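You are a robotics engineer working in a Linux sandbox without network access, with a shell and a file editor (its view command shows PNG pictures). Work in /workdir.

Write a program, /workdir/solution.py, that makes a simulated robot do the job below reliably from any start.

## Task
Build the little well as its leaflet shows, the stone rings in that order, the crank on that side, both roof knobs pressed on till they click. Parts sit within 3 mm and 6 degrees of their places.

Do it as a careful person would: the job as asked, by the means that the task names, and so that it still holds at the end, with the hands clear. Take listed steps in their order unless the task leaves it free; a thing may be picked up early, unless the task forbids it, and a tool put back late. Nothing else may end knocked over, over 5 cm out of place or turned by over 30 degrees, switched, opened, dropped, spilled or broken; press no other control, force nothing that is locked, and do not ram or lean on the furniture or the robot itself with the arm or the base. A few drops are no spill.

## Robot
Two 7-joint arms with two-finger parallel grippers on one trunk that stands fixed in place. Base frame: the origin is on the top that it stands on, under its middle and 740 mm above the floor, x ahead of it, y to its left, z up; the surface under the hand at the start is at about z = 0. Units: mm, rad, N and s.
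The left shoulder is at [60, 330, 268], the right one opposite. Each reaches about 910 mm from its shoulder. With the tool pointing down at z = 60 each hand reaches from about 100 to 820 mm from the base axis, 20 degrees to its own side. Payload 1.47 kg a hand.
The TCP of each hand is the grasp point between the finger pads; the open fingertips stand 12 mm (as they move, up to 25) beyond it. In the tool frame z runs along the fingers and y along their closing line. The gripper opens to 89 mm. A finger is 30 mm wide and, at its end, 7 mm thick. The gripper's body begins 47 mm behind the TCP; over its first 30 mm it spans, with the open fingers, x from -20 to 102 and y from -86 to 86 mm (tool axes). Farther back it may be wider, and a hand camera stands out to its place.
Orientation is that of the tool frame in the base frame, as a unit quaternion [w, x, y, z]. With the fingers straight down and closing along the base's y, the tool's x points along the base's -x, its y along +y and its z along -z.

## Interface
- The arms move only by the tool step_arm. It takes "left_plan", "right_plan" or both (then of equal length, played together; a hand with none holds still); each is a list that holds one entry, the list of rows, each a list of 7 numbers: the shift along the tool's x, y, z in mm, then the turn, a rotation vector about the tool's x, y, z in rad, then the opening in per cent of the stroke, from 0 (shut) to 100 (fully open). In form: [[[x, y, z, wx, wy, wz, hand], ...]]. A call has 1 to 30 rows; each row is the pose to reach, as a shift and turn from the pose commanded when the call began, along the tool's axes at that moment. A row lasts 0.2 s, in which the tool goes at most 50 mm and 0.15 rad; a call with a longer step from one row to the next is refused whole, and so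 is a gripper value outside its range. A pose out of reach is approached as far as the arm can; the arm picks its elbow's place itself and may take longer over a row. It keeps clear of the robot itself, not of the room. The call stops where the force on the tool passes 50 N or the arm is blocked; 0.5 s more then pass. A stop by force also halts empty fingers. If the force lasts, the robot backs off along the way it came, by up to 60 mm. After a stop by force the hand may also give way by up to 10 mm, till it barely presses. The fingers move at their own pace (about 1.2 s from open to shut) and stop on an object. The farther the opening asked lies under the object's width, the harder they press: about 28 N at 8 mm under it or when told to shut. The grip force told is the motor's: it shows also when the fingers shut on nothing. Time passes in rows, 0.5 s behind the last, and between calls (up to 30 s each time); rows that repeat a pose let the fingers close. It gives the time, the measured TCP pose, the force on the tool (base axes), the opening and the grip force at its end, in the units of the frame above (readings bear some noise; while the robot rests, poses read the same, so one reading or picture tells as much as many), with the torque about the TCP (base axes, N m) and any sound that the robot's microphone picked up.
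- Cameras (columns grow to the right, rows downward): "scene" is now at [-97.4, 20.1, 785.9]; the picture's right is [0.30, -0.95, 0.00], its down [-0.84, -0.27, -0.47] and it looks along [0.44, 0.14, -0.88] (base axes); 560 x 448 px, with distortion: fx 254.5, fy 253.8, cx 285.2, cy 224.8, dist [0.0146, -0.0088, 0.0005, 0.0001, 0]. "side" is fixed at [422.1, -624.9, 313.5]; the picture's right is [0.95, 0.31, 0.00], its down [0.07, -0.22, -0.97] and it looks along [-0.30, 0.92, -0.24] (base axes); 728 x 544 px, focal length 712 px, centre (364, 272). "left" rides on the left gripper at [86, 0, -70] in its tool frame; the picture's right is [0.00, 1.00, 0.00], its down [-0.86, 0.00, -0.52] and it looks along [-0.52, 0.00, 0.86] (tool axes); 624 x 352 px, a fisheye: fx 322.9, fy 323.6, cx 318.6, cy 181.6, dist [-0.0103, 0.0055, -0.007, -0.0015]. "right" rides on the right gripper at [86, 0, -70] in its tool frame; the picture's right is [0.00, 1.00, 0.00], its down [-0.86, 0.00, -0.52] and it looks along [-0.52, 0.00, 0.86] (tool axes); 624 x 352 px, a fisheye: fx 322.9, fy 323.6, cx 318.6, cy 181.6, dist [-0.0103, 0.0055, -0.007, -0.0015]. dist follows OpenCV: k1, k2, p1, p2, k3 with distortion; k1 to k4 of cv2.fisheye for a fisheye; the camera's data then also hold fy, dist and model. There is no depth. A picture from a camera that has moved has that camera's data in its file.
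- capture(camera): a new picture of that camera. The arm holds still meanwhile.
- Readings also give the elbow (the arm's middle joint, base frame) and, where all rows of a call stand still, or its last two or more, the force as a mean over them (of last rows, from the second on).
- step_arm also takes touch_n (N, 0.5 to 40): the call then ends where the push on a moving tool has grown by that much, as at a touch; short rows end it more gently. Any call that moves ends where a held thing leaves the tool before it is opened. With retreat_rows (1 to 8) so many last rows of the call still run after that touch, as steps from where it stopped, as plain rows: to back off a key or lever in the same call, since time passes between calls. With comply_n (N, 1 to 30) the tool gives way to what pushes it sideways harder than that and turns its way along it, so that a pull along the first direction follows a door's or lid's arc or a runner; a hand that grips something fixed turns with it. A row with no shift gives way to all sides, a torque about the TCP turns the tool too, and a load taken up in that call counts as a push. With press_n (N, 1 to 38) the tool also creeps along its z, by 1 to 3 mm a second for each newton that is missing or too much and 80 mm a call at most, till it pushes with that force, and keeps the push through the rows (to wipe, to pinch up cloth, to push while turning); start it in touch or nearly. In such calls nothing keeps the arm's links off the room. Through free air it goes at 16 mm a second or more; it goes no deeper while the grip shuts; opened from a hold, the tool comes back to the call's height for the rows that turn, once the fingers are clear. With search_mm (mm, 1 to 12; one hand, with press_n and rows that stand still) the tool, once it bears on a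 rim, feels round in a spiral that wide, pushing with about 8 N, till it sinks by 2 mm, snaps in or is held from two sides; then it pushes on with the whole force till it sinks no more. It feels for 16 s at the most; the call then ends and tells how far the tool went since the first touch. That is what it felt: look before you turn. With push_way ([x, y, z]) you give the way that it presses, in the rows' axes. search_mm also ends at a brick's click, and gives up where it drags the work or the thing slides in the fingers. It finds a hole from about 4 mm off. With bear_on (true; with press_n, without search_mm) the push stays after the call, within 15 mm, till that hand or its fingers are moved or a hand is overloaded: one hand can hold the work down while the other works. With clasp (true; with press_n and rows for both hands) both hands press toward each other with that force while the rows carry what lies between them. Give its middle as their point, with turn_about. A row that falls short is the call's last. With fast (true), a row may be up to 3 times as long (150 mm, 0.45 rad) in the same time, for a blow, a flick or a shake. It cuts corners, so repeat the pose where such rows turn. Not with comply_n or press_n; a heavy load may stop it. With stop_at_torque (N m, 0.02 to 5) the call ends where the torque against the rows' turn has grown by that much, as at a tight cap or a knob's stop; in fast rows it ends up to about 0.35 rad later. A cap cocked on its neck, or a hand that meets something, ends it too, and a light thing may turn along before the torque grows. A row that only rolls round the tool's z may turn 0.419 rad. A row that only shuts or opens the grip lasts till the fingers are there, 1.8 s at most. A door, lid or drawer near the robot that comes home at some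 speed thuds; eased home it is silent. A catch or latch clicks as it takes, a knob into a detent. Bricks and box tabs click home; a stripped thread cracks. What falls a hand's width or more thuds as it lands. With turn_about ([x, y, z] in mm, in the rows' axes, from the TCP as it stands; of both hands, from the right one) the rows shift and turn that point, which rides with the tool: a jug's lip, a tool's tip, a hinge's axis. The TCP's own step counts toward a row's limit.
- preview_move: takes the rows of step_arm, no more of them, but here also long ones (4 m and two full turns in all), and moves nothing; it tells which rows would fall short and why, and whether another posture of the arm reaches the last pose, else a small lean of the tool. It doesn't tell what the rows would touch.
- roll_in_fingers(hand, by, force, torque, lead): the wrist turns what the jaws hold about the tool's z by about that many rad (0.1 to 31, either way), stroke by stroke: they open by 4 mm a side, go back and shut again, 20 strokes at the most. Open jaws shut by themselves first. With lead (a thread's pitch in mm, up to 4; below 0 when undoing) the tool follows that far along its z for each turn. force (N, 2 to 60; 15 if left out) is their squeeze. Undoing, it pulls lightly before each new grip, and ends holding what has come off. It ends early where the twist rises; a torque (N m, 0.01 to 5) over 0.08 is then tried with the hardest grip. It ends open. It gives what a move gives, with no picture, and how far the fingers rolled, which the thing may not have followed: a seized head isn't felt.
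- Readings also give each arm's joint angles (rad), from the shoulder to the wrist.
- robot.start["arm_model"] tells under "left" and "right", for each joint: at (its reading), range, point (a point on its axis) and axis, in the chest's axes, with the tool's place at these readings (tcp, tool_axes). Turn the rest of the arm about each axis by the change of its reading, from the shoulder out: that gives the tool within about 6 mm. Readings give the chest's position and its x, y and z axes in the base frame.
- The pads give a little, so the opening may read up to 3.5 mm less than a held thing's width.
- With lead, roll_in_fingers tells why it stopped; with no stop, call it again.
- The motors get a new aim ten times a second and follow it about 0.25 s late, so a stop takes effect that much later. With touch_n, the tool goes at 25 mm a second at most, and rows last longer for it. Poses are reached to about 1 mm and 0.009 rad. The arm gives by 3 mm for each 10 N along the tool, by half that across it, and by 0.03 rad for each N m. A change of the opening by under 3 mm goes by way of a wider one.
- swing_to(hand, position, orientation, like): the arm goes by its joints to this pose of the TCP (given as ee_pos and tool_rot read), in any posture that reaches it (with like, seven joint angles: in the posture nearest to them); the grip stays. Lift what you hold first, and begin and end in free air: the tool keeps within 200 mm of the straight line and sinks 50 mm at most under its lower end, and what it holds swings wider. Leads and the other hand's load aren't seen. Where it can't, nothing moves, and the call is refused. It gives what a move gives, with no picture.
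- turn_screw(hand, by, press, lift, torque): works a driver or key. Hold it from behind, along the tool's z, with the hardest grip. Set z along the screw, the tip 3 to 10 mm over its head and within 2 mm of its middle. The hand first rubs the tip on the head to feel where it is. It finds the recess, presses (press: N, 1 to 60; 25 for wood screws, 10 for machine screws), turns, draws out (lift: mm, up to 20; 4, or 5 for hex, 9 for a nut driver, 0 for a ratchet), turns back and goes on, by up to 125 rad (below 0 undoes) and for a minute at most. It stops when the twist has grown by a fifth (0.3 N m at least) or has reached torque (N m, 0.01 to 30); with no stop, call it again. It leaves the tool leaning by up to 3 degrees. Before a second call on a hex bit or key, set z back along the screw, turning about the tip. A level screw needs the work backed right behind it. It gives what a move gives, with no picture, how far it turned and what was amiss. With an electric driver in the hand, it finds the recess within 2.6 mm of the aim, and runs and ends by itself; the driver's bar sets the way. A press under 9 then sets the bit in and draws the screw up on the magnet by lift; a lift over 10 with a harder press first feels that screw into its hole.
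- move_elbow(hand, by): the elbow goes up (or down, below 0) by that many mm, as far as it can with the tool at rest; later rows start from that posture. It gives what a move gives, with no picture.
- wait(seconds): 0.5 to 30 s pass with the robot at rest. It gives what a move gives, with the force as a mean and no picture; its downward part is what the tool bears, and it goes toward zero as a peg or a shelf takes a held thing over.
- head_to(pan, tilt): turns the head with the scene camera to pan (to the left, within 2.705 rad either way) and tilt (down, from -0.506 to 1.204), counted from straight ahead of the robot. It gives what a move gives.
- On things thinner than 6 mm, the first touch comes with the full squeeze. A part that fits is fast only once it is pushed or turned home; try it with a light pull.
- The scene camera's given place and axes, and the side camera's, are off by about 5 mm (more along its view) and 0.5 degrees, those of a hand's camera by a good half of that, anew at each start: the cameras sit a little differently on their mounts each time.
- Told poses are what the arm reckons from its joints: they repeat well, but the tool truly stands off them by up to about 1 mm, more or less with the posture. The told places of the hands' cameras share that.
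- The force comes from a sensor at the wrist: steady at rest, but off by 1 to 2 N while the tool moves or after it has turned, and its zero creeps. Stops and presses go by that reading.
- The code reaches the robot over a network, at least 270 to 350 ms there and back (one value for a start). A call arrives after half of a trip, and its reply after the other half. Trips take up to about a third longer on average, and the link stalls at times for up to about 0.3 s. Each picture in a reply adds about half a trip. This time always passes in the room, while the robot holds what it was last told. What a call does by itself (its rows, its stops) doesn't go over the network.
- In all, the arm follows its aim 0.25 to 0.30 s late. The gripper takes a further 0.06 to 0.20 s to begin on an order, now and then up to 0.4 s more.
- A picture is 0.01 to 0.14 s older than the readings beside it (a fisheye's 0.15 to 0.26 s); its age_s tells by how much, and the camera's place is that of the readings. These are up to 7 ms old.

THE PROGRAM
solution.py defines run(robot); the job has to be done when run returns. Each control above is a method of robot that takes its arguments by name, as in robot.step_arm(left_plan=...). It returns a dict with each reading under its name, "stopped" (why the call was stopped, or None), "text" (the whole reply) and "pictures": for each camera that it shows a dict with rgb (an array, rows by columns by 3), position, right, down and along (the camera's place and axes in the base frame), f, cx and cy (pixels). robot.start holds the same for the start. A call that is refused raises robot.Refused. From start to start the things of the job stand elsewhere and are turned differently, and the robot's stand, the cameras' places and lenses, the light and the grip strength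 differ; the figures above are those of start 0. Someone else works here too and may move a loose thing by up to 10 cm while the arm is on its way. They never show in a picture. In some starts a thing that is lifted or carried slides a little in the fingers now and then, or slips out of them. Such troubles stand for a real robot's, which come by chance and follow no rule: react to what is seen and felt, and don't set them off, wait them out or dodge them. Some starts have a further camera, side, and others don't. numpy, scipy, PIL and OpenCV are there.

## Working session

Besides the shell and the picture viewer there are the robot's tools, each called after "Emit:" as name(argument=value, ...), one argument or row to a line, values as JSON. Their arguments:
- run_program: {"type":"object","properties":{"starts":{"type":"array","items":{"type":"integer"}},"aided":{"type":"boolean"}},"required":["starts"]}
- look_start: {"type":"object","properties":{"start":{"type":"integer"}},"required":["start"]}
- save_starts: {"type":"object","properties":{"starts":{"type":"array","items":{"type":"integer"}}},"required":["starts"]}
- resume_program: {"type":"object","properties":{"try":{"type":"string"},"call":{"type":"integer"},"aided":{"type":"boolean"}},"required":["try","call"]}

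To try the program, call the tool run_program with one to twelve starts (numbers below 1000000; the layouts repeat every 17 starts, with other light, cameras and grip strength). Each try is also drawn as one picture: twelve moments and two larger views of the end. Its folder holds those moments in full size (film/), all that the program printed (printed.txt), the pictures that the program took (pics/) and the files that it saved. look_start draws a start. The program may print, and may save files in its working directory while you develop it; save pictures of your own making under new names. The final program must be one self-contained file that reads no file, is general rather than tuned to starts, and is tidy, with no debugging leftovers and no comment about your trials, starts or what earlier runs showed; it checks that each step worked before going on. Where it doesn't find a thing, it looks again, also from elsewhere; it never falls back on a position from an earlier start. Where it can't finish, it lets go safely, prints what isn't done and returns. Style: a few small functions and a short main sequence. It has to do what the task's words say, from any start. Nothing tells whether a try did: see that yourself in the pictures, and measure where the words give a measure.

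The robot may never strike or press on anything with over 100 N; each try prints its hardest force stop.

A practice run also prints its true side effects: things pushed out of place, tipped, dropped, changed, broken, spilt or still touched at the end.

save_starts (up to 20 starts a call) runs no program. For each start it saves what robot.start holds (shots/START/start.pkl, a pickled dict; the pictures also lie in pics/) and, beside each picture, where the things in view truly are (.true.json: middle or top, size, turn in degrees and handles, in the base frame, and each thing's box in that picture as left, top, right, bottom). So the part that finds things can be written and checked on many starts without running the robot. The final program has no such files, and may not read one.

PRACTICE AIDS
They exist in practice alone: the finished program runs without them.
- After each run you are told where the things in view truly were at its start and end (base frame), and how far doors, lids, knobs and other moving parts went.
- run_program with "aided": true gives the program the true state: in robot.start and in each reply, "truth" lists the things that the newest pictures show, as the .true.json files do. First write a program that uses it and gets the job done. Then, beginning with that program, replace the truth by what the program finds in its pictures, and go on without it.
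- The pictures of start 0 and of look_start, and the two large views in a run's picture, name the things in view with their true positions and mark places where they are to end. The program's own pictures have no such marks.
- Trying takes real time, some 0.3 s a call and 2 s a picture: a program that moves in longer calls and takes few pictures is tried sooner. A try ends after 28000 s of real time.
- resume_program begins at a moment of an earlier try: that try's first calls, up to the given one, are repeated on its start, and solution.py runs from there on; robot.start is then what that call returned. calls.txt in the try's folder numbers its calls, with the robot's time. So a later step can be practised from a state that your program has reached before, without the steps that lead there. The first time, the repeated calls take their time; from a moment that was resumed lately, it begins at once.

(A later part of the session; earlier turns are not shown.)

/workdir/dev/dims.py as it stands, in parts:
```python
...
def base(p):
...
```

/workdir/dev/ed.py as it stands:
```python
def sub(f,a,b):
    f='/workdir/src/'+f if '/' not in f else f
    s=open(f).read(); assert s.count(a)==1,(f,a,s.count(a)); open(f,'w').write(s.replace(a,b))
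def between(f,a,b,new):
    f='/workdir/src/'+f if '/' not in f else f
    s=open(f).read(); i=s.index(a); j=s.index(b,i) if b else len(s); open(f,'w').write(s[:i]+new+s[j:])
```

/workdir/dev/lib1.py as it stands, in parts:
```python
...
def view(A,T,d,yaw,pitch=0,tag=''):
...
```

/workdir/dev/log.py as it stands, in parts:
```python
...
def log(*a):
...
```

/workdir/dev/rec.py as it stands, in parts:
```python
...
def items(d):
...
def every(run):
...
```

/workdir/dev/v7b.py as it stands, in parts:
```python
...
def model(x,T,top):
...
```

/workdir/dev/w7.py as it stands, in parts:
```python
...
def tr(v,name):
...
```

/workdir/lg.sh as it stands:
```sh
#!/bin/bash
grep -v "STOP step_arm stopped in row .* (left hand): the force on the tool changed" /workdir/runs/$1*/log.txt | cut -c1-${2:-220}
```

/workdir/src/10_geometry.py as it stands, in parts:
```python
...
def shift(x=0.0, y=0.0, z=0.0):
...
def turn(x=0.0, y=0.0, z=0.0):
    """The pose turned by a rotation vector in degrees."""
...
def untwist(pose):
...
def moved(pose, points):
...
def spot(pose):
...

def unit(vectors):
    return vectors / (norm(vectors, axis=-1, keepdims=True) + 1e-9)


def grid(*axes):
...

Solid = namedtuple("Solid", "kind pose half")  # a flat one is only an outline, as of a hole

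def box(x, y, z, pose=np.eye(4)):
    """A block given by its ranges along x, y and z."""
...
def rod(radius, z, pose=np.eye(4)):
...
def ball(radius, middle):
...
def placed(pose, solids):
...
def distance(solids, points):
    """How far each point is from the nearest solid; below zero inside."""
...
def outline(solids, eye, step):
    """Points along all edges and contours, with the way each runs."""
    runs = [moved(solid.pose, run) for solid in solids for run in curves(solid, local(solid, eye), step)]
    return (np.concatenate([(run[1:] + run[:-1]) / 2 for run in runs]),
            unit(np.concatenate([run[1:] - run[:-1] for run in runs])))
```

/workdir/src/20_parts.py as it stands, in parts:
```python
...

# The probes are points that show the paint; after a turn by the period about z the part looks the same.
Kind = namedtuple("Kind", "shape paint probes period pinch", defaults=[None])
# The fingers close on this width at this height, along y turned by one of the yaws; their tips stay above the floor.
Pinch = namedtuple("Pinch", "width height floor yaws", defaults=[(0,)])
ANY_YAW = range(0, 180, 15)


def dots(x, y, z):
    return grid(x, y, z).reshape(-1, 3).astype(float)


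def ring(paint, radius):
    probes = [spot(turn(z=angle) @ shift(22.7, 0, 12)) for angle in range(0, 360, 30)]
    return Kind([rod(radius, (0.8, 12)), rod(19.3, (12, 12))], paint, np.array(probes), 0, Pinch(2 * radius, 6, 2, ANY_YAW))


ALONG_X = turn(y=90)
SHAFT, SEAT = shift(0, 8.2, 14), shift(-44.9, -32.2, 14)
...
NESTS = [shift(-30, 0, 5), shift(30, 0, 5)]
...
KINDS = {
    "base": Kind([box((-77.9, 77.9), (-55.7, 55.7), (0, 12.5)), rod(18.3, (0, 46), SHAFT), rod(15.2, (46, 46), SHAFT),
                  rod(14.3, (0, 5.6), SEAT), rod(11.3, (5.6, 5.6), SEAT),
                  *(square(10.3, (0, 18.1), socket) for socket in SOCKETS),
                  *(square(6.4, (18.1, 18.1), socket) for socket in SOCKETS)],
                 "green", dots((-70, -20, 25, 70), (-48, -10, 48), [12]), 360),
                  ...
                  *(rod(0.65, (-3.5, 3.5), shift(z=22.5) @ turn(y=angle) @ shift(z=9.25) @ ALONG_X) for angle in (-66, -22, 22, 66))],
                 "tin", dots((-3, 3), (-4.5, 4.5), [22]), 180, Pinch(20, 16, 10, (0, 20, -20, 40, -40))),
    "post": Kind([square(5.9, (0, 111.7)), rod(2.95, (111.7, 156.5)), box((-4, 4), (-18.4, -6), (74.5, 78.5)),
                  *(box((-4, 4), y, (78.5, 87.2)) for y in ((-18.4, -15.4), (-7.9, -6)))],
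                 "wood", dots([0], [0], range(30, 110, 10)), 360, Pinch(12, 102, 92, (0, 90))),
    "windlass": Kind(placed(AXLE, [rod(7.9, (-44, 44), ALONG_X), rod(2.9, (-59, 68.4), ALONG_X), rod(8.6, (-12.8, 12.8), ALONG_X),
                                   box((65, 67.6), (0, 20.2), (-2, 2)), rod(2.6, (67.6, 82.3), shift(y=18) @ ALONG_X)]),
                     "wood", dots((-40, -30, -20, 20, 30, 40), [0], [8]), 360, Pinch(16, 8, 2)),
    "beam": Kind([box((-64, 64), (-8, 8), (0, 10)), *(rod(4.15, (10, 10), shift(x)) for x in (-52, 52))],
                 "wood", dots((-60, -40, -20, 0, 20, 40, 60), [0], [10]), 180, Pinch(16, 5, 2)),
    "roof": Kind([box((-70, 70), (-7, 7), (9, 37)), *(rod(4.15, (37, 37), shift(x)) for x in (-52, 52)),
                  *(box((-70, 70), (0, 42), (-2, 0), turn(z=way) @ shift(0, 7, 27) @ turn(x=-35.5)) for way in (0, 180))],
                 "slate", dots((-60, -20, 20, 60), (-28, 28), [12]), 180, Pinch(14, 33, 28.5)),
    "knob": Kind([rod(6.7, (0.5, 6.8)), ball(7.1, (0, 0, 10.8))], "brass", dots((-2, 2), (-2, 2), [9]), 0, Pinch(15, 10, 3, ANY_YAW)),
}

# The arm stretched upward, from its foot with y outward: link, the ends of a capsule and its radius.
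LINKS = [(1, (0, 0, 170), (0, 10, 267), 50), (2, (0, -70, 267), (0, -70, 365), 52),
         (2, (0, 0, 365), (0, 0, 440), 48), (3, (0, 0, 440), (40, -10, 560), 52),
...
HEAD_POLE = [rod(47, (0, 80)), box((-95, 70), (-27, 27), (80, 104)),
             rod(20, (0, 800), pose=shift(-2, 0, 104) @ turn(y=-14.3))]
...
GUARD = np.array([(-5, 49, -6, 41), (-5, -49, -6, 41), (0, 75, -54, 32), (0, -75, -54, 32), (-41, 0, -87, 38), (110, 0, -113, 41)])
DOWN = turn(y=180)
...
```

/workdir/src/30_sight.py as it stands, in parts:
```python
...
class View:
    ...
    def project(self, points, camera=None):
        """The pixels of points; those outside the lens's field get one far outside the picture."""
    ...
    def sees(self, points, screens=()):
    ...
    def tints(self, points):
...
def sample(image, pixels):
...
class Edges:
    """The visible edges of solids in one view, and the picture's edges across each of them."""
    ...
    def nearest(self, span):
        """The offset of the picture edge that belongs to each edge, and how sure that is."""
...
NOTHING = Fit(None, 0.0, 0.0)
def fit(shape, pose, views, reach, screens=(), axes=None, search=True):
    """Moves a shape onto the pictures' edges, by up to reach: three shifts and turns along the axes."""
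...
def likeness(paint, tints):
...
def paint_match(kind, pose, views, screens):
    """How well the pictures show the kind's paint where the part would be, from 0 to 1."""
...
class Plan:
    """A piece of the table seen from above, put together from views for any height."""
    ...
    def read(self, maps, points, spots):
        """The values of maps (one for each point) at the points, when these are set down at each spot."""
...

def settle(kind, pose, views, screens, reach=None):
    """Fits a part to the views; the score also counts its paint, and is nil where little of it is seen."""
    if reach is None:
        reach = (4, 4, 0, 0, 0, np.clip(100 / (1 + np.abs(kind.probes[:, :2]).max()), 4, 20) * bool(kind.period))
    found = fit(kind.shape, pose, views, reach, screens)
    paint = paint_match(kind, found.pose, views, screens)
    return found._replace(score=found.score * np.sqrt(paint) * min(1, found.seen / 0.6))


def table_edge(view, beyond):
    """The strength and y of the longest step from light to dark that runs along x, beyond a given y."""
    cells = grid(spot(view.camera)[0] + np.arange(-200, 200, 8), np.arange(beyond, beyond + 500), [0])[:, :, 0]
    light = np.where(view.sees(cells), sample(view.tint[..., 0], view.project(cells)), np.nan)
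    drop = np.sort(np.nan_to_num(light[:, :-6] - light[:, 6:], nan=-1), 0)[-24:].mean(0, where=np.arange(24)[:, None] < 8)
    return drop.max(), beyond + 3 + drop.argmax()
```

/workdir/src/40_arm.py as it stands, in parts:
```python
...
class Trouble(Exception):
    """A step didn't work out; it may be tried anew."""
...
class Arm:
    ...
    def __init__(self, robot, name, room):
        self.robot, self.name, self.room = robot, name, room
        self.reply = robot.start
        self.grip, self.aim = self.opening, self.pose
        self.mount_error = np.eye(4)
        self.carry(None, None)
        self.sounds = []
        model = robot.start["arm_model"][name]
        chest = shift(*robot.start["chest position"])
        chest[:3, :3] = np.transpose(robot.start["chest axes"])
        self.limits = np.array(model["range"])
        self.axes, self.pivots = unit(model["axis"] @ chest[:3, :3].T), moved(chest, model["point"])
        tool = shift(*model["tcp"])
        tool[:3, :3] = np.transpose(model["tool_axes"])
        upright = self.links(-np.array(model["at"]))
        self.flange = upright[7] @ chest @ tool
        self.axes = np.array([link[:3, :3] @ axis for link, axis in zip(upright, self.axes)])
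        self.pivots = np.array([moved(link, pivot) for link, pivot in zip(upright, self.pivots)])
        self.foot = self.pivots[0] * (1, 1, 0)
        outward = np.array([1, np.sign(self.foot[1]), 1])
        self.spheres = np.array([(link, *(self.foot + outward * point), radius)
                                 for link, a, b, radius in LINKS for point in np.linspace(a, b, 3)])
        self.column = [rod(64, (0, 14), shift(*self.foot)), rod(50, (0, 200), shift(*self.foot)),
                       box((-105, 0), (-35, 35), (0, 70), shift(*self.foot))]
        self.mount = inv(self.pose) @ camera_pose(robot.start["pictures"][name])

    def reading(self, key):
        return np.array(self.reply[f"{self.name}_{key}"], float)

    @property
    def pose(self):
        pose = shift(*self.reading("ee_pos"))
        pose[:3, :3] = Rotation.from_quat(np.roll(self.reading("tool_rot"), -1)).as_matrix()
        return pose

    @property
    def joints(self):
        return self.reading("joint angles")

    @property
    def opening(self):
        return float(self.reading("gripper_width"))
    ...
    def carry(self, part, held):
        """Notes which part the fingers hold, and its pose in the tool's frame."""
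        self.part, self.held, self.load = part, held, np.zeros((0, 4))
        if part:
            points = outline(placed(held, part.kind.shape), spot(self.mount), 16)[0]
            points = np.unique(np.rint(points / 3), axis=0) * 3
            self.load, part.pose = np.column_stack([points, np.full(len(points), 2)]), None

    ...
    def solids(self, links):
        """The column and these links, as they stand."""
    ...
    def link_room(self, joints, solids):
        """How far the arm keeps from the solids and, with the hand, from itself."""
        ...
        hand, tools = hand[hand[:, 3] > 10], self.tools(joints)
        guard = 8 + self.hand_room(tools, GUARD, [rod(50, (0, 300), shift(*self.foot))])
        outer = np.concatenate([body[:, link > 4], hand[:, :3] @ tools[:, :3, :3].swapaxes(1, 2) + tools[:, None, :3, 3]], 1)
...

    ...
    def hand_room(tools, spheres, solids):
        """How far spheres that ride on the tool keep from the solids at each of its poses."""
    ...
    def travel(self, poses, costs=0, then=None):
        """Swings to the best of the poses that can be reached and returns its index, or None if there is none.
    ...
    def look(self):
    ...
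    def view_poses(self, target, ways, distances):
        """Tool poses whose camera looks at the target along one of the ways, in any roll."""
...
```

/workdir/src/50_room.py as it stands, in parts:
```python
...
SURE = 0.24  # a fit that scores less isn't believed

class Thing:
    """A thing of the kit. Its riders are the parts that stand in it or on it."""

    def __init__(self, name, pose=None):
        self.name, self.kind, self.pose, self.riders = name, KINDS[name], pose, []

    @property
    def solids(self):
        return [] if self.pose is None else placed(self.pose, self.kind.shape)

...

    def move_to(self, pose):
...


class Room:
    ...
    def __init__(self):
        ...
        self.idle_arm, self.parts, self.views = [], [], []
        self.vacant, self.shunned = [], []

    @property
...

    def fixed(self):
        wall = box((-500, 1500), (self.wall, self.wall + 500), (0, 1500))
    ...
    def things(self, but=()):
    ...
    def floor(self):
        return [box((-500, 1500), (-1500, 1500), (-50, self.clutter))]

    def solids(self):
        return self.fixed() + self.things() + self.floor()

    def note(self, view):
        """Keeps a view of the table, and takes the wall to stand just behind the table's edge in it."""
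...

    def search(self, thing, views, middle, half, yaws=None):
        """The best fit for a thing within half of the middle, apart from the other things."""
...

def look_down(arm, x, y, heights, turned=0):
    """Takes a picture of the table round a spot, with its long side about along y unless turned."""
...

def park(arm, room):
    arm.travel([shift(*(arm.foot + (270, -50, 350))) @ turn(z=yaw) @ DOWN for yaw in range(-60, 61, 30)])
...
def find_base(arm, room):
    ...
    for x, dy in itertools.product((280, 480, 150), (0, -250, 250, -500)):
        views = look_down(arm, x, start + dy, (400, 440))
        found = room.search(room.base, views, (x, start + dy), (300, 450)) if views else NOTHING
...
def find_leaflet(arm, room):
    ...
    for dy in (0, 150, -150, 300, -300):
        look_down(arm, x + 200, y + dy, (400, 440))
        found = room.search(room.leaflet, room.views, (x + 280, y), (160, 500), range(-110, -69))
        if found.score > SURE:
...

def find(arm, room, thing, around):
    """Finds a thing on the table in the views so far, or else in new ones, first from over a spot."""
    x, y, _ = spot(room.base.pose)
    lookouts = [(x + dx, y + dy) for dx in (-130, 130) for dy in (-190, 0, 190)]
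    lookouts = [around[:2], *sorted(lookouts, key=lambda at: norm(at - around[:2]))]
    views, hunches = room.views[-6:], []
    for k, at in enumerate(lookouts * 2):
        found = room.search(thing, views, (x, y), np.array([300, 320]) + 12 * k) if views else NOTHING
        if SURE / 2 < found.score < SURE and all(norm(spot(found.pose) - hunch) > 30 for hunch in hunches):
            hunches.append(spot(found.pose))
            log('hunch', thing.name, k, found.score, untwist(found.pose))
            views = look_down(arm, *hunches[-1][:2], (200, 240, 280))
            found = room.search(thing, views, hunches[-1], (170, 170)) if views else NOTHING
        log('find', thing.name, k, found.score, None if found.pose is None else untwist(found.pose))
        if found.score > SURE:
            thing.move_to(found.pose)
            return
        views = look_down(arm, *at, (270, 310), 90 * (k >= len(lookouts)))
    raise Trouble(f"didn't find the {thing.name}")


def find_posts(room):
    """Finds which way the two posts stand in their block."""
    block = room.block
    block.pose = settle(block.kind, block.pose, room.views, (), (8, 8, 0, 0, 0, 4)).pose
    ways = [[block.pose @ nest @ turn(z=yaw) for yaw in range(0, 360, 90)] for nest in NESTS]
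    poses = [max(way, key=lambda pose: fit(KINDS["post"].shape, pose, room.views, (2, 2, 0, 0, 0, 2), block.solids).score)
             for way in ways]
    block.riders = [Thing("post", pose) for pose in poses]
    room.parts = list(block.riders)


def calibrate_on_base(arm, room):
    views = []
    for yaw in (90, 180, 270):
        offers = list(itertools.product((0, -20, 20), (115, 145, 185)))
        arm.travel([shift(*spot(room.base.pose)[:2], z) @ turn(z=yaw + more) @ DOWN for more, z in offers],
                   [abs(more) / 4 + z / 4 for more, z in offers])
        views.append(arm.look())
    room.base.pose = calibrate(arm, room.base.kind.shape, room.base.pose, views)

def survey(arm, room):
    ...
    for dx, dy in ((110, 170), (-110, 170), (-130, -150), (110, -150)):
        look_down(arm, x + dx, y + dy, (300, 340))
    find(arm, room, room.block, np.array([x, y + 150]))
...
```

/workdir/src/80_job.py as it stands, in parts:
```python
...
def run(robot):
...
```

```bash
cd /workdir/dev; cat > w13.py <<'P'
from w7 import *
NOM={'well roof':(20,0,146),'tie beam':(20,0,131),'windlass':(14,-12,94),'roof knob':(20,52,173),'well post':(14,52,92),'toy pail':(-32,45,31)}
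for s in (35,38,40,41,42,44,45,48):
    V=every('022_start%d'%s); b=np.array([*BASE[s%17],0]); last={}
    for v in V[-12:]:
        for t in tr(v,''):
            if t['name'] in NOM:
                c=np.array(t['centre'])-b; n=np.array(NOM[t['name']],float); side=''
                if n[1]==52: n[1]*=np.sign(c[1]); side='+-'[int(c[1]<0)]
                if norm(c-n)<15: last[t['name'].split()[-1]+side]=(c-n,t['tilt'])
    print(s,' '.join('%s %s t%d'%(k,*x) for k,x in sorted(last.items())))
P
python3 w13.py; for s in 35 38 40 41 42 44 45 48; do echo -n "$s "; ../lg.sh 022_start$s | sed -n '/STEP 7/,/STEP 10/p' | grep ^check | tr '\n' ' '; echo; done
```

```text
35 beam [1. 0. 0.] t0 knob+ [0. 0. 0.] t0 knob- [0. 0. 0.] t0 pail [0. 0. 0.] t0 post+ [-1.  0.  0.] t0 post- [-1.  0.  0.] t0 roof [0. 0. 0.] t0 windlass [0. 1. 0.] t75
38 beam [ 1. -1.  0.] t0 knob+ [0. 0. 0.] t0 knob- [0. 0. 0.] t0 pail [1. 0. 0.] t0 post+ [-1.  0.  0.] t0 post- [0. 0. 0.] t0 roof [0. 0. 0.] t0 windlass [0. 1. 0.] t75
40 beam [1. 0. 0.] t0 knob+ [0. 0. 0.] t0 knob- [-5. 11.  0.] t0 pail [0. 0. 0.] t0 post+ [0. 0. 0.] t0 post- [0. 0. 0.] t0 roof [ 1. -1.  0.] t0 windlass [0. 0. 0.] t75
41 beam [1. 0. 0.] t0 knob+ [0. 0. 0.] t0 knob- [0. 0. 0.] t0 pail [0. 0. 0.] t0 post+ [0. 0. 0.] t0 post- [0. 0. 0.] t0 roof [ 0. -1.  0.] t0 windlass [0. 1. 0.] t75
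42 beam [1. 0. 0.] t0 knob+ [0. 0. 0.] t0 knob- [0. 0. 0.] t0 pail [ 0. -1.  0.] t0 post+ [0. 0. 0.] t0 post- [0. 0. 0.] t0 roof [0. 0. 0.] t0 windlass [-1.  1.  0.] t75
44 beam [0. 0. 0.] t0 knob+ [0. 1. 0.] t0 knob- [0. 0. 0.] t0 pail [ 1. -1.  0.] t0 post+ [-1.  0.  0.] t0 post- [0. 0. 0.] t0 roof [0. 0. 0.] t0 windlass [0. 0. 0.] t75
45 beam [ 1. -1.  0.] t0 knob+ [0. 0. 0.] t0 knob- [0. 0. 0.] t0 pail [ 0. -1.  0.] t0 post+ [0. 0. 0.] t0 post- [-1.  0.  0.] t0 roof [ 0. -1.  0.] t0 windlass [-1.  1.  0.] t75
48 beam [ 1. -1.  0.] t0 knob+ [0. 0. 0.] t0 knob- [0. 0. 0.] t0 pail [ 1. -1.  0.] t0 post+ [-1.  0.  0.] t0 post- [0. 0. 0.] t0 roof [ 0. -1.  0.] t0 windlass [0. 1. 0.] t75
35 check 0.52 1.73 [-0.87 -0.67  0.52  1.68 -0.16 -0.71] check 0.68 1.66 [-0.57  0.47  0.32  1.16 -0.02  0.14] check 0.53 1.75 [ 0.7  -0.7   0.29 -0.4   0.34  0.39] 
38 check 0.53 1.37 [-1.18 -0.44  0.93  0.04 -0.38  0.  ] check 0.57 1.68 [ 0.31  0.16  0.17  1.69 -0.19  0.14] check 0.47 1.67 [ 0.27 -0.55  0.61  0.07 -0.03  0.23] 
40 check 0.61 1.32 [ 0.25 -3.5   0.28  2.17 -0.47  0.12] check 0.67 1.39 [ 0.3   3.92  0.23 -3.38  0.13 -0.06] check 0.54 1.69 [-0.85 -1.   -0.31 -0.11  0.49  0.25] 
41 check 0.51 1.06 [-0.69 -2.93  0.35  1.35 -0.92  0.56] check 0.50 1.56 [ 1.11  2.41  0.29 -4.06  0.17  0.19] check 0.46 1.78 [ 0.39  1.25  0.34 -0.13 -0.2   0.15] 
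42 check 0.53 1.32 [-0.96 -1.39  1.13 -2.11 -0.17 -0.39] check 0.63 1.69 [ 0.35 -1.02  0.19 -1.76  0.26 -0.09] check 0.49 1.57 [ 0.51 -0.69  0.45 -0.12  0.51  0.36] 
44 check 0.59 1.43 [ 0.06 -0.94  0.78  0.45 -0.37  0.44] check 0.69 1.58 [-0.05 -0.99  0.08 -1.75  0.16 -0.18] check 0.55 1.67 [ 0.02 -0.52  0.19 -0.21  0.34 -0.12] 
45 check 0.60 1.30 [-0.07 -1.66  0.57  0.6  -0.37  0.13] check 0.59 1.43 [ 0.57  1.08  0.41  1.77 -0.36  0.02] check 0.57 1.29 [-0.43 -1.1   0.49 -0.16  0.01 -0.25] 
48 check 0.58 1.26 [-0.09 -1.15  0.76 -0.24 -0.22  0.45] check 0.57 1.54 [ 2.25 -1.33  0.11 -1.13 -0.03  0.05] check 0.55 1.38 [-0.19 -1.12  0.58  0.01  0.2  -0.36] 
```

```bash
cd /workdir; cp -r src dev/src_before_general; cat > dev/e1.py <<'P'
from ed import *
# ---- geometry
sub('10_geometry.py','''def unit(vectors):''','''def is_upright(pose):
    return pose[2, 2] > 0.7


def unit(vectors):''')
sub('10_geometry.py','''    return (np.concatenate([(run[1:] + run[:-1]) / 2 for run in runs]),
            unit(np.concatenate([run[1:] - run[:-1] for run in runs])))''','''    return (np.concatenate([(run[1:] + run[:-1]) / 2 for run in runs]),
            unit(np.concatenate([run[1:] - run[:-1] for run in runs])))


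def skin(solids, step):
    """Points spread over the solids' edges and round their sides."""
    return np.vstack([outline(solids, eye, step)[0] for eye in 1e4 * np.eye(3)[1:]])


def dropped(shape, pose, solids):
    """The pose in which a shape comes to rest straight below, on the table or on low solids."""
    points, middle = skin(placed(pose, shape), 6), spot(pose @ shape[0].pose)
    levels = np.arange(72)[:, None]
    ground = (levels * (distance(solids, points * (1, 1, 0) + levels[..., None] * (0, 0, 1)) < 1.2)).max(0)
    if not ground.any() and points[:, 2].min() > -1:
        return pose
    slopes = dots(*2 * [np.linspace(-0.7, 0.7, 71)], [0])
    rises = (ground - points[:, 2] - slopes @ (points - middle).T).max(1)
    best = np.argmin(rises + norm(slopes, axis=1))
    about_y, about_x, _ = np.degrees(np.arcsin(slopes[best]))
    return shift(*middle + (0, 0, rises[best])) @ turn(about_x, -about_y) @ shift(*-middle) @ pose''')
sub('10_geometry.py','''Solid = namedtuple''','''def dots(x, y, z):
    return grid(x, y, z).reshape(-1, 3).astype(float)


Solid = namedtuple''')
# ---- parts
between('20_parts.py','# The probes are points','ALONG_X =','''# The probes are points that show the paint; after a turn by the period about z the part looks the same.
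# If it can fall over, it then lies as the pose says.
Kind = namedtuple("Kind", "shape paint probes period pinch lying", defaults=[None, None])
# The fingers close on this width, along y turned by one of the yaws, at one of the points (the first is the one
# to build with); their tips reach so deep past that point.
Pinch = namedtuple("Pinch", "width points depth yaws", defaults=[(0,)])
ANY_YAW = range(0, 180, 15)


def ring(paint, radius):
    probes = np.array([spot(turn(z=angle) @ shift(22.7, 0, 12)) for angle in range(0, 360, 30)])
    return Kind([rod(radius, (0.8, 12)), rod(19.3, (12, 12))], paint, probes, 0, Pinch(2 * radius, [(0, 0, 6)], 4, ANY_YAW))


''')
sub('20_parts.py','''"tin", dots((-3, 3), (-4.5, 4.5), [22]), 180, Pinch(20, 16, 10, (0, 20, -20, 40, -40))),''',
 '''"tin", dots((-3, 3), (-4.5, 4.5), [22]), 180,
                 Pinch(20, [(0, 0, 16)], 6, (0, 20, -20, 40, -40)), shift(z=9.6) @ ALONG_X),''')
sub('20_parts.py','''360, Pinch(12, 102, 92, (0, 90))),''','''360,
                 Pinch(12, dots([0], [0], (102, 58, 30)), 10, (0, 90)), shift(z=6) @ ALONG_X @ turn(z=-90)),''')
sub('20_parts.py','''360, Pinch(16, 8, 2)),''','''360, Pinch(16, dots((0, 28, -28), [0], [8]), 6)),''')
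sub('20_parts.py','''180, Pinch(16, 5, 2)),''','''180, Pinch(16, dots((0, 28, -28, 54, -54), [0], [5]), 3)),''')
sub('20_parts.py','''180, Pinch(14, 33, 28.5)),''','''180, Pinch(14, dots((0, 25, -25), [0], [33]), 4.5)),''')
sub('20_parts.py','''"brass", dots((-2, 2), (-2, 2), [9]), 0, Pinch(15, 10, 3, ANY_YAW)),
}''','''"brass", dots((-2, 2), (-2, 2), [9]), 0,
                 Pinch(15, [(0, 0, 10.4)], 7.4, ANY_YAW), shift(z=7.1) @ ALONG_X),
}
BRACKET_PROBES = np.vstack([dots((-2.5, 0, 2.5), (-10, -13.5), [77]), dots((-2.5, 2.5), [-17], (78, 82, 85.5))])
TABLE = [box((-500, 1500), (-1500, 1500), (-50, 0))]''')
# ---- sight
between('30_sight.py','def settle(','def table_edge','''def settle(kind, pose, views, screens, reach=4):
    """Fits a part to the views; the score also counts its paint, and is nil where little of it is seen."""
    probes = moved(pose, kind.probes)
    middle = probes.mean(0)
    askew = not any(np.allclose(pose[2], rest[2], atol=0.02) for rest in (np.eye(4), kind.lying) if rest is not None)
    askew &= np.ptp(probes[:, 2]) < 60 or pose[2, 2] < 0.99
    spin = np.clip(100 / (1 + norm((probes - middle)[:, :2], axis=1).max()), 4, 20) * bool(kind.period or not is_upright(pose))
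    found = fit(kind.shape, pose, views, (reach, reach, 2 * askew, 4 * askew, 4 * askew, spin), screens, shift(*middle))
    paint = paint_match(kind, found.pose, views, screens)
    return found._replace(score=found.score * np.sqrt(paint) * min(1, found.seen / 0.6))


def bracket_signs(pose, view, screens):
    """How much speaks for a post's bracket in this pose; below zero where it should show and doesn't."""
    shape = placed(pose, KINDS["post"].shape)
    edges, probes = Edges(shape[2:], view, [*shape[:2], *screens]), moved(pose, BRACKET_PROBES)
    paint = (likeness("brass", view.tints(probes)) - 0.2) * view.sees(probes, [*shape[:2], *screens])
    return paint.mean() + ((edges.nearest(1.5)[1].mean() - 0.25) * edges.share if len(edges.points) > 5 else 0)


def bail_signs(pose, view, screens):
    """The same for a pail's bail: a thin line, which can't be told where the rim is behind it."""
    arc = np.array([spot(shift(z=22.5) @ turn(y=angle) @ shift(z=9.25)) for angle in range(-72, 73, 4)])
    eye, pixels = spot(inv(pose) @ view.camera), view.project(moved(pose, arc))
    across = unit(np.gradient(pixels, axis=0)) @ [[0, 1], [-1, 0]] * view.focus / norm(eye)
    light = sample(view.tint[..., 0], pixels + np.add.outer((0, 1.4, -1.4), (-0.4, 0, 0.4)).reshape(9, 1, 1) * across)
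    over = light[:3] - light[3:].reshape(2, 3, -1)
    line = np.maximum(over.min(0), -over.max(0)).max(0).clip(0)
    behind = arc + (eye - arc) * (22.2 - arc[:, 2:]) / (eye[2] - arc[:, 2:])
    counts = np.clip(abs(norm(behind[:, :2], axis=1) - 9.1) - 1, 0, 1) * view.sees(moved(pose, arc), screens)
    return ((line / (line + 0.1) - 0.3) * counts).mean()


def faced(name, pose, views, screens):
    """Turns a post or a standing pail about its axis to where the views show its bracket or bail."""
    if name == "post":
        signs, yaws = bracket_signs, (0, 90, 180, 270)
    elif name == "pail" and is_upright(pose):
        signs, yaws = bail_signs, range(-90, 90, 2)
    else:
        return pose
    return max((pose @ turn(z=yaw) for yaw in yaws), key=lambda turned: sum(signs(turned, view, screens) for view in views))


''')
# ---- arm
sub('40_arm.py','''            points = outline(placed(held, part.kind.shape), spot(self.mount), 16)[0]
            points = np.unique(np.rint(points / 3), axis=0) * 3''','''            points = np.unique(np.rint(outline(placed(held, part.kind.shape), spot(self.mount), 16)[0] / 3), axis=0) * 3''')
sub('40_arm.py','''guard = 8 + self.hand_room(tools, GUARD, [rod(50, (0, 300), shift(*self.foot))])''','''guard = self.hand_room(tools, GUARD, [rod(52, (0, 300), shift(*self.foot))])''')
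sub('40_arm.py','''        self.limits = np.array(model["range"])
''','''        # Near the end of a rolling joint's range the arm would swing its elbow about by itself.
        self.limits = np.array(model["range"]) + np.outer([0.13, 0, 0.13, 0, 0.13, 0, 0.13], (1, -1))
''')
P
cd dev; python3 e1.py; cd ..; python3 - <<'P'
import re
s=open('src/50_room.py').read()
i=s.index('class Thing:'); j=s.index('    @property\n    def solids(self):')
s=s[:i]+'''class Thing:
    """A thing of the kit. Its riders are the parts that stand in it or on it.

    Once it has been handled it may have fallen, and its haunts are the poses above the table that it may be in."""

    def __init__(self, name, pose=None):
        self.name, self.kind, self.pose, self.riders, self.haunts = name, KINDS[name], pose, [], []

'''+s[j:]
s=s.replace('''        self.vacant, self.shunned = [], []
''','''        self.ghosts, self.shunned = [], []
''')
s=s.replace('''    def fixed(self):''','''    @property
    def loose(self):
        return [part for part in self.parts if part not in self.base.riders]

    def fixed(self):''')
s=s.replace('''        return [box((-500, 1500), (-1500, 1500), (-50, self.clutter))]''','''        return placed(shift(z=self.clutter), TABLE)''')
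s=s.replace('''self.fixed() + self.things() + self.floor()''','''self.fixed() + self.things() + self.floor() + self.ghosts''')
i=s.index('    def search('); j=s.index('def look_down')
s=s[:i]+'''    def search(self, thing, views, middle, half, decoys=(), yaws=None):
        """The best fit for a thing within half of the middle, apart from the other things."""
        kind, others = thing.laden, self.things([thing, *thing.riders])
        others += self.leaflet.solids[:1] if thing is not self.leaflet else []
        alike = [solid for other in (self.block, *self.parts) if other is not thing and other.kind.paint == kind.paint
                 for solid in other.solids]
        plan = Plan(views, middle[:2], half, [*HEAD_POLE, *decoys, *(alike if thing.haunts else others)])
        guesses = plan.guesses(thing.kind, np.eye(4), yaws or range(0, kind.period or 1, 5))
        if thing.haunts:
            guesses += [] if kind.lying is None else plan.guesses(kind, kind.lying, range(0, 360, 5), 10)
            guesses = [landed(kind, pose, views[-1], others) for pose in guesses] + thing.haunts
        fits = [settle(kind, pose, views, HEAD_POLE + others, 6 if thing.haunts else 4) for pose in guesses]
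        fits = [found for found in fits if np.median(distance([*others, *decoys], moved(found.pose, kind.probes))) > 2]
        return max(fits, key=lambda found: found.score, default=NOTHING)


def landed(kind, pose, view, solids):
    """Where a part rests on the solids that, in the view, seems to lie on the table in this pose."""
    middle = spot(pose @ kind.shape[0].pose)
    rise = spot(dropped(kind.shape, pose, solids) @ kind.shape[0].pose)[2] - middle[2]
    sight = spot(view.camera) - middle
    return dropped(kind.shape, shift(*sight[:2] * rise / sight[2]) @ pose, solids)


'''+s[j:]
s=s.replace('(160, 500), range(-110, -69))','(160, 500), yaws=range(-110, -69))')
i=s.index('def find(arm'); j=s.index('def calibrate_on_base')
s=s[:i]+'''def find(arm, room, thing, around):
    """Finds a thing in the views so far, or else in new ones, first from over a spot. What isn't sure is looked at closely."""
    x, y, _ = spot(room.base.pose)
    lookouts = [(x + dx, y + dy) for dx in (-130, 130) for dy in (-190, 0, 190)]
    lookouts = [around[:2], around[:2], *sorted(lookouts, key=lambda at: norm(at - around[:2]))]
    room.ghosts = [solid for pose in thing.haunts for solid in placed(pose, thing.kind.shape)]
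    views, thing_pose = room.views[-6:], None
    for lap in range(2):
        decoys = []
        for k, at in enumerate(lookouts):
            found = room.search(thing, views, (x, y), np.array([300, 320]) + 12 * k, decoys) if views else NOTHING
            if SURE / 2 < found.score and (found.score < SURE or thing.haunts):
                hunch = moved(found.pose, thing.kind.probes).mean(0)
                log('hunch', thing.name, k, found.score, untwist(found.pose))
                views = look_down(arm, hunch, (190, 230, 280), 45)
                found = room.search(thing, views, hunch, (150, 150), decoys) if views else NOTHING
                decoys.append(ball(12, hunch))
            log('find', thing.name, k, found.score, None if found.pose is None else untwist(found.pose))
            if found.score > SURE:
                room.ghosts = []
                return thing.move_to(faced(thing.name, found.pose, views, room.things([thing])))
            views = look_down(arm, (*at, 0), (270, 310), 90 * ((k + lap) % 2), 25 * (k == 1))
    raise Trouble(f"didn't find the {thing.name}")


def find_posts(room):
    """Finds which way the two posts stand in their block."""
    block = room.block
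    block.pose = settle(block.kind, block.pose, room.views, (), 8).pose
    block.riders = [Thing("post", faced("post", block.pose @ nest, room.views, block.solids)) for nest in NESTS]
    room.parts = list(block.riders)


'''.replace('views, thing_pose = room.views[-6:], None','views = room.views[-6:]')+s[j:]
i=s.index('def look_down'); j=s.index('def park')
s=s[:i]+'''def look_down(arm, target, distances, turned=0, lean=0):
    """Takes a picture round a spot from above, with its long side about along y unless turned."""
    ways = [moved(turn(z=around) @ turn(y=lean + more), (0, 0, -1)) for around in range(0, 360, 60) for more in (0, 15)]
    poses = arm.view_poses(np.array(target), np.unique(np.round(ways, 6), axis=0), distances)
    cameras = turn(z=turned) @ poses @ arm.mount
    if arm.travel(poses, 100 * (1 + cameras[:, 2, 2]) + 10 * (1 + poses[:, 2, 2]) + 8 * abs(cameras[:, 0, 0])) is None:
        return []
    arm.room.note(arm.look())
    return arm.room.views[-1:]


'''+s[j:]
s=s.replace('look_down(arm, x, start + dy, (400, 440))','look_down(arm, (x, start + dy, 0), (400, 440))').replace('look_down(arm, x + 200, y + dy, (400, 440))','look_down(arm, (x + 200, y + dy, 0), (400, 440))').replace('look_down(arm, x + dx, y + dy, (300, 340))','look_down(arm, (x + dx, y + dy, 0), (300, 340))')
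s=s.replace('''        arm.travel([shift(*spot(room.base.pose)[:2], z) @ turn(z=yaw + more) @ DOWN for more, z in offers],
                   [abs(more) / 4 + z / 4 for more, z in offers])
        views.append(arm.look())
''','''        poses = [shift(*spot(room.base.pose)[:2], z) @ turn(z=yaw + more) @ DOWN for more, z in offers]
        if arm.travel(poses, [abs(more) / 4 + z / 4 for more, z in offers]) is not None:
            views.append(arm.look())
    if len(views) < 2:
        raise Trouble("couldn't get a close look at the base")
''')
open('src/50_room.py','w').write(s)
P
```

```text
(no output)
```

```bash
cd /workdir && ls -la . src dev && cat build.sh && wc -l src/*.py
```

```text
.:
total 124
drwxr-xr-x  8 agent agent  4096 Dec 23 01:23 .
drwxr-xr-x 22 root  root   4096 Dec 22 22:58 ..
-rwxr-xr-x  1 agent agent   263 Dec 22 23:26 build.sh
drwxr-xr-x  3 agent agent  4096 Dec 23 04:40 dev
-rwxr-xr-x  1 agent agent   143 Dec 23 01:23 lg.sh
drwxr-xr-x  2 agent agent  4096 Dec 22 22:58 pics
-rwxr-xr-x  1 agent agent   510 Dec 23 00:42 resume.sh
drwxr-xr-x 49 agent agent  4096 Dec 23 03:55 runs
drwxr-xr-x 39 agent agent  4096 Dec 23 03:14 shots
-rw-r--r--  1 agent agent 71538 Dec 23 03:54 solution.py
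drwxr-xr-x  2 agent agent  4096 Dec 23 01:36 src
drwxr-xr-x  3 agent agent  4096 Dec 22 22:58 start0

dev:
total 4660
drwxr-xr-x 3 agent agent    4096 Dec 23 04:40 .
drwxr-xr-x 8 agent agent    4096 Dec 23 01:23 ..
-rw-r--r-- 1 agent agent    1696 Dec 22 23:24 armfit.py
-rw-r--r-- 1 agent agent   49830 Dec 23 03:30 boundary.pkl
-rw-r--r-- 1 agent agent     440 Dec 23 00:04 cache_cal0.pkl
-rw-r--r-- 1 agent agent     440 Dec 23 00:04 cache_cal1.pkl
-rw-r--r-- 1 agent agent     440 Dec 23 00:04 cache_cal10.pkl
-rw-r--r-- 1 agent agent     440 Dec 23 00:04 cache_cal11.pkl
-rw-r--r-- 1 agent agent     440 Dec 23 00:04 cache_cal12.pkl
-rw-r--r-- 1 agent agent     440 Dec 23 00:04 cache_cal13.pkl
-rw-r--r-- 1 agent agent     440 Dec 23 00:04 cache_cal14.pkl
-rw-r--r-- 1 agent agent     440 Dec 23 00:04 cache_cal15.pkl
-rw-r--r-- 1 agent agent     440 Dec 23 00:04 cache_cal16.pkl
-rw-r--r-- 1 agent agent     440 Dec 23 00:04 cache_cal2.pkl
-rw-r--r-- 1 agent agent     440 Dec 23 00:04 cache_cal3.pkl
-rw-r--r-- 1 agent agent     440 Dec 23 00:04 cache_cal4.pkl
-rw-r--r-- 1 agent agent     440 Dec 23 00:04 cache_cal5.pkl
-rw-r--r-- 1 agent agent     440 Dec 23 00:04 cache_cal6.pkl
-rw-r--r-- 1 agent agent     440 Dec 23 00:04 cache_cal7.pkl
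-rw-r--r-- 1 agent agent     440 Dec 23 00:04 cache_cal8.pkl
-rw-r--r-- 1 agent agent     440 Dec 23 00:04 cache_cal9.pkl
-rw-r--r-- 1 agent agent    1708 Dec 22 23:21 cam.py
-rw-r--r-- 1 agent agent    2739 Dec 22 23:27 d1.py
-rw-r--r-- 1 agent agent    1193 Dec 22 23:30 d2.py
-rw-r--r-- 1 agent agent    2253 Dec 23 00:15 data.py
-rw-r--r-- 1 agent agent    5106 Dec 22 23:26 dims.py
-rw-r--r-- 1 agent agent    3133 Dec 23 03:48 dry.py
-rw-r--r-- 1 agent agent     290 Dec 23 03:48 dryall.sh
-rw-r--r-- 1 agent agent    7114 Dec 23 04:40 e1.py
-rw-r--r-- 1 agent agent     333 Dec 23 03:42 ed.py
-rw-r--r-- 1 agent agent    1756 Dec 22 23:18 kin.py
-rw-r--r-- 1 agent agent    2202 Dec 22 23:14 lib0.py
-rw-r--r-- 1 agent agent    3480 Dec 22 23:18 lib1.py
-rw-r--r-- 1 agent agent    4025 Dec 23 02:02 log.py
-rw-r--r-- 1 agent agent 1905361 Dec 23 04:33 m.png
-rw-r--r-- 1 agent agent     710 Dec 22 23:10 mont.py
-rw-r--r-- 1 agent agent   10656 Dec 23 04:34 o1.txt
-rw-r--r-- 1 agent agent    4288 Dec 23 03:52 o2.txt
-rw-r--r-- 1 agent agent    1211 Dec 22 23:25 ortho.py
-rw-r--r-- 1 agent agent    2343 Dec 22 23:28 p1.json
-rw-r--r-- 1 agent agent 2217049 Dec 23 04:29 pairs.pkl
-rw-r--r-- 1 agent agent     885 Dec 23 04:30 pl.py
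-rw-r--r-- 1 agent agent    1583 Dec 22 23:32 plan.py
-rw-r--r-- 1 agent agent    2647 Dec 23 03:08 rec.py
-rw-r--r-- 1 agent agent    2113 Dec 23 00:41 refine.py
-rw-r--r-- 1 agent agent   60118 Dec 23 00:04 res.pkl
-rw-r--r-- 1 agent agent     794 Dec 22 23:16 sheet.py
drwxr-xr-x 2 agent agent    4096 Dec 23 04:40 src_before_general
-rw-r--r-- 1 agent agent   20088 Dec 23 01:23 state.py
-rw-r--r-- 1 agent agent     761 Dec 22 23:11 summ.py
-rw-r--r-- 1 agent agent   27574 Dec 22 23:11 summ.txt
-rw-r--r-- 1 agent agent    1464 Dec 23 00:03 t1.py
-rw-r--r-- 1 agent agent     292 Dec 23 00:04 t2.py
-rw-r--r-- 1 agent agent    1421 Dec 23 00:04 t3.py
-rw-r--r-- 1 agent agent     815 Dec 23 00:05 t4.py
-rw-r--r-- 1 agent agent     526 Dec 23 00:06 t5.py
-rw-r--r-- 1 agent agent    1225 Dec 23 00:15 t6.py
-rw-r--r-- 1 agent agent     714 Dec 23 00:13 t7.py
-rw-r--r-- 1 agent agent     174 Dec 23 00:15 t8.py
-rw-r--r-- 1 agent agent     781 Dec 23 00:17 t9.py
-rw-r--r-- 1 agent agent    2906 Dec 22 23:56 t_collect.py
-rw-r--r-- 1 agent agent    1195 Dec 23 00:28 t_noise.py
-rw-r--r-- 1 agent agent    1288 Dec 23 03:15 t_probe.py
-rw-r--r-- 1 agent agent   86267 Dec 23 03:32 tints.pkl
-rw-r--r-- 1 agent agent     276 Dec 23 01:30 u1.py
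-rw-r--r-- 1 agent agent     882 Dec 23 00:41 u2.py
-rw-r--r-- 1 agent agent    3042 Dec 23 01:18 u3.py
-rw-r--r-- 1 agent agent    1360 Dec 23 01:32 u4.py
-rw-r--r-- 1 agent agent     722 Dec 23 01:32 u5.py
-rw-r--r-- 1 agent agent    1180 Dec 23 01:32 u6.py
-rw-r--r-- 1 agent agent     944 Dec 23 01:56 v1.py
-rw-r--r-- 1 agent agent     662 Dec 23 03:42 v10.py
-rw-r--r-- 1 agent agent     728 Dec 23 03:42 v11.py
-rw-r--r-- 1 agent agent    1089 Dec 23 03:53 v12.py
-rw-r--r-- 1 agent agent     419 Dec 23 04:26 v13.py
-rw-r--r-- 1 agent agent     875 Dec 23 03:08 v2.py
-rw-r--r-- 1 agent agent     455 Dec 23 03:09 v3.py
-rw-r--r-- 1 agent agent    1119 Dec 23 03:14 v4.py
-rw-r--r-- 1 agent agent     698 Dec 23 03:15 v5.py
-rw-r--r-- 1 agent agent     892 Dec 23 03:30 v6.py
-rw-r--r-- 1 agent agent    1322 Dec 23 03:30 v7.py
-rw-r--r-- 1 agent agent    1076 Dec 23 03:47 v7b.py
-rw-r--r-- 1 agent agent     964 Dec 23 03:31 v8.py
-rw-r--r-- 1 agent agent     986 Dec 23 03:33 v9.py
-rw-r--r-- 1 agent agent     350 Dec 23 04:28 w1.py
-rw-r--r-- 1 agent agent     819 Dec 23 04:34 w10.py
-rw-r--r-- 1 agent agent     562 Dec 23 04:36 w11.py
-rw-r--r-- 1 agent agent     975 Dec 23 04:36 w12.py
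-rw-r--r-- 1 agent agent     660 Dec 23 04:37 w13.py
-rw-r--r-- 1 agent agent     599 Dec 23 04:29 w2.py
-rw-r--r-- 1 agent agent     536 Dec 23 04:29 w3.py
-rw-r--r-- 1 agent agent     799 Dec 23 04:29 w4.py
-rw-r--r-- 1 agent agent     785 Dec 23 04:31 w5.py
-rw-r--r-- 1 agent agent     427 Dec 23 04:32 w6.py
-rw-r--r-- 1 agent agent    1843 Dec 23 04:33 w7.py
-rw-r--r-- 1 agent agent     497 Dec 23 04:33 w8.py
-rw-r--r-- 1 agent agent    1352 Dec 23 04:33 w9.py

src:
total 96
drwxr-xr-x 2 agent agent  4096 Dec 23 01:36 .
drwxr-xr-x 8 agent agent  4096 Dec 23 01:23 ..
-rw-r--r-- 1 agent agent   566 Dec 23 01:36 00_head.py
-rw-r--r-- 1 agent agent  5798 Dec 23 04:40 10_geometry.py
-rw-r--r-- 1 agent agent  7036 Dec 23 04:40 20_parts.py
-rw-r--r-- 1 agent agent 15438 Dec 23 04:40 30_sight.py
-rw-r--r-- 1 agent agent 15756 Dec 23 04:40 40_arm.py
-rw-r--r-- 1 agent agent  9128 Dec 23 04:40 50_room.py
-rw-r--r-- 1 agent agent  3576 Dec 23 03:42 55_leaflet.py
-rw-r--r-- 1 agent agent  6132 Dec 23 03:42 60_pick.py
-rw-r--r-- 1 agent agent  6739 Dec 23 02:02 70_put.py
-rw-r--r-- 1 agent agent  2579 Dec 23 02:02 80_job.py
#!/bin/bash
cd /workdir; python3 - "$@" <<'P'
import glob,sys
parts=[open(f).read().strip('\n') for f in sorted(glob.glob('src/*.py'))]+[open(f).read() for f in sys.argv[1:]]
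open('solution.py','w').write('\n\n\n'.join(parts)+'\n')
P
python3 -c "import solution"
   15 src/00_head.py
  162 src/10_geometry.py
  102 src/20_parts.py
  280 src/30_sight.py
  291 src/40_arm.py
  191 src/50_room.py
   65 src/55_leaflet.py
  130 src/60_pick.py
  130 src/70_put.py
   67 src/80_job.py
 1433 total
```

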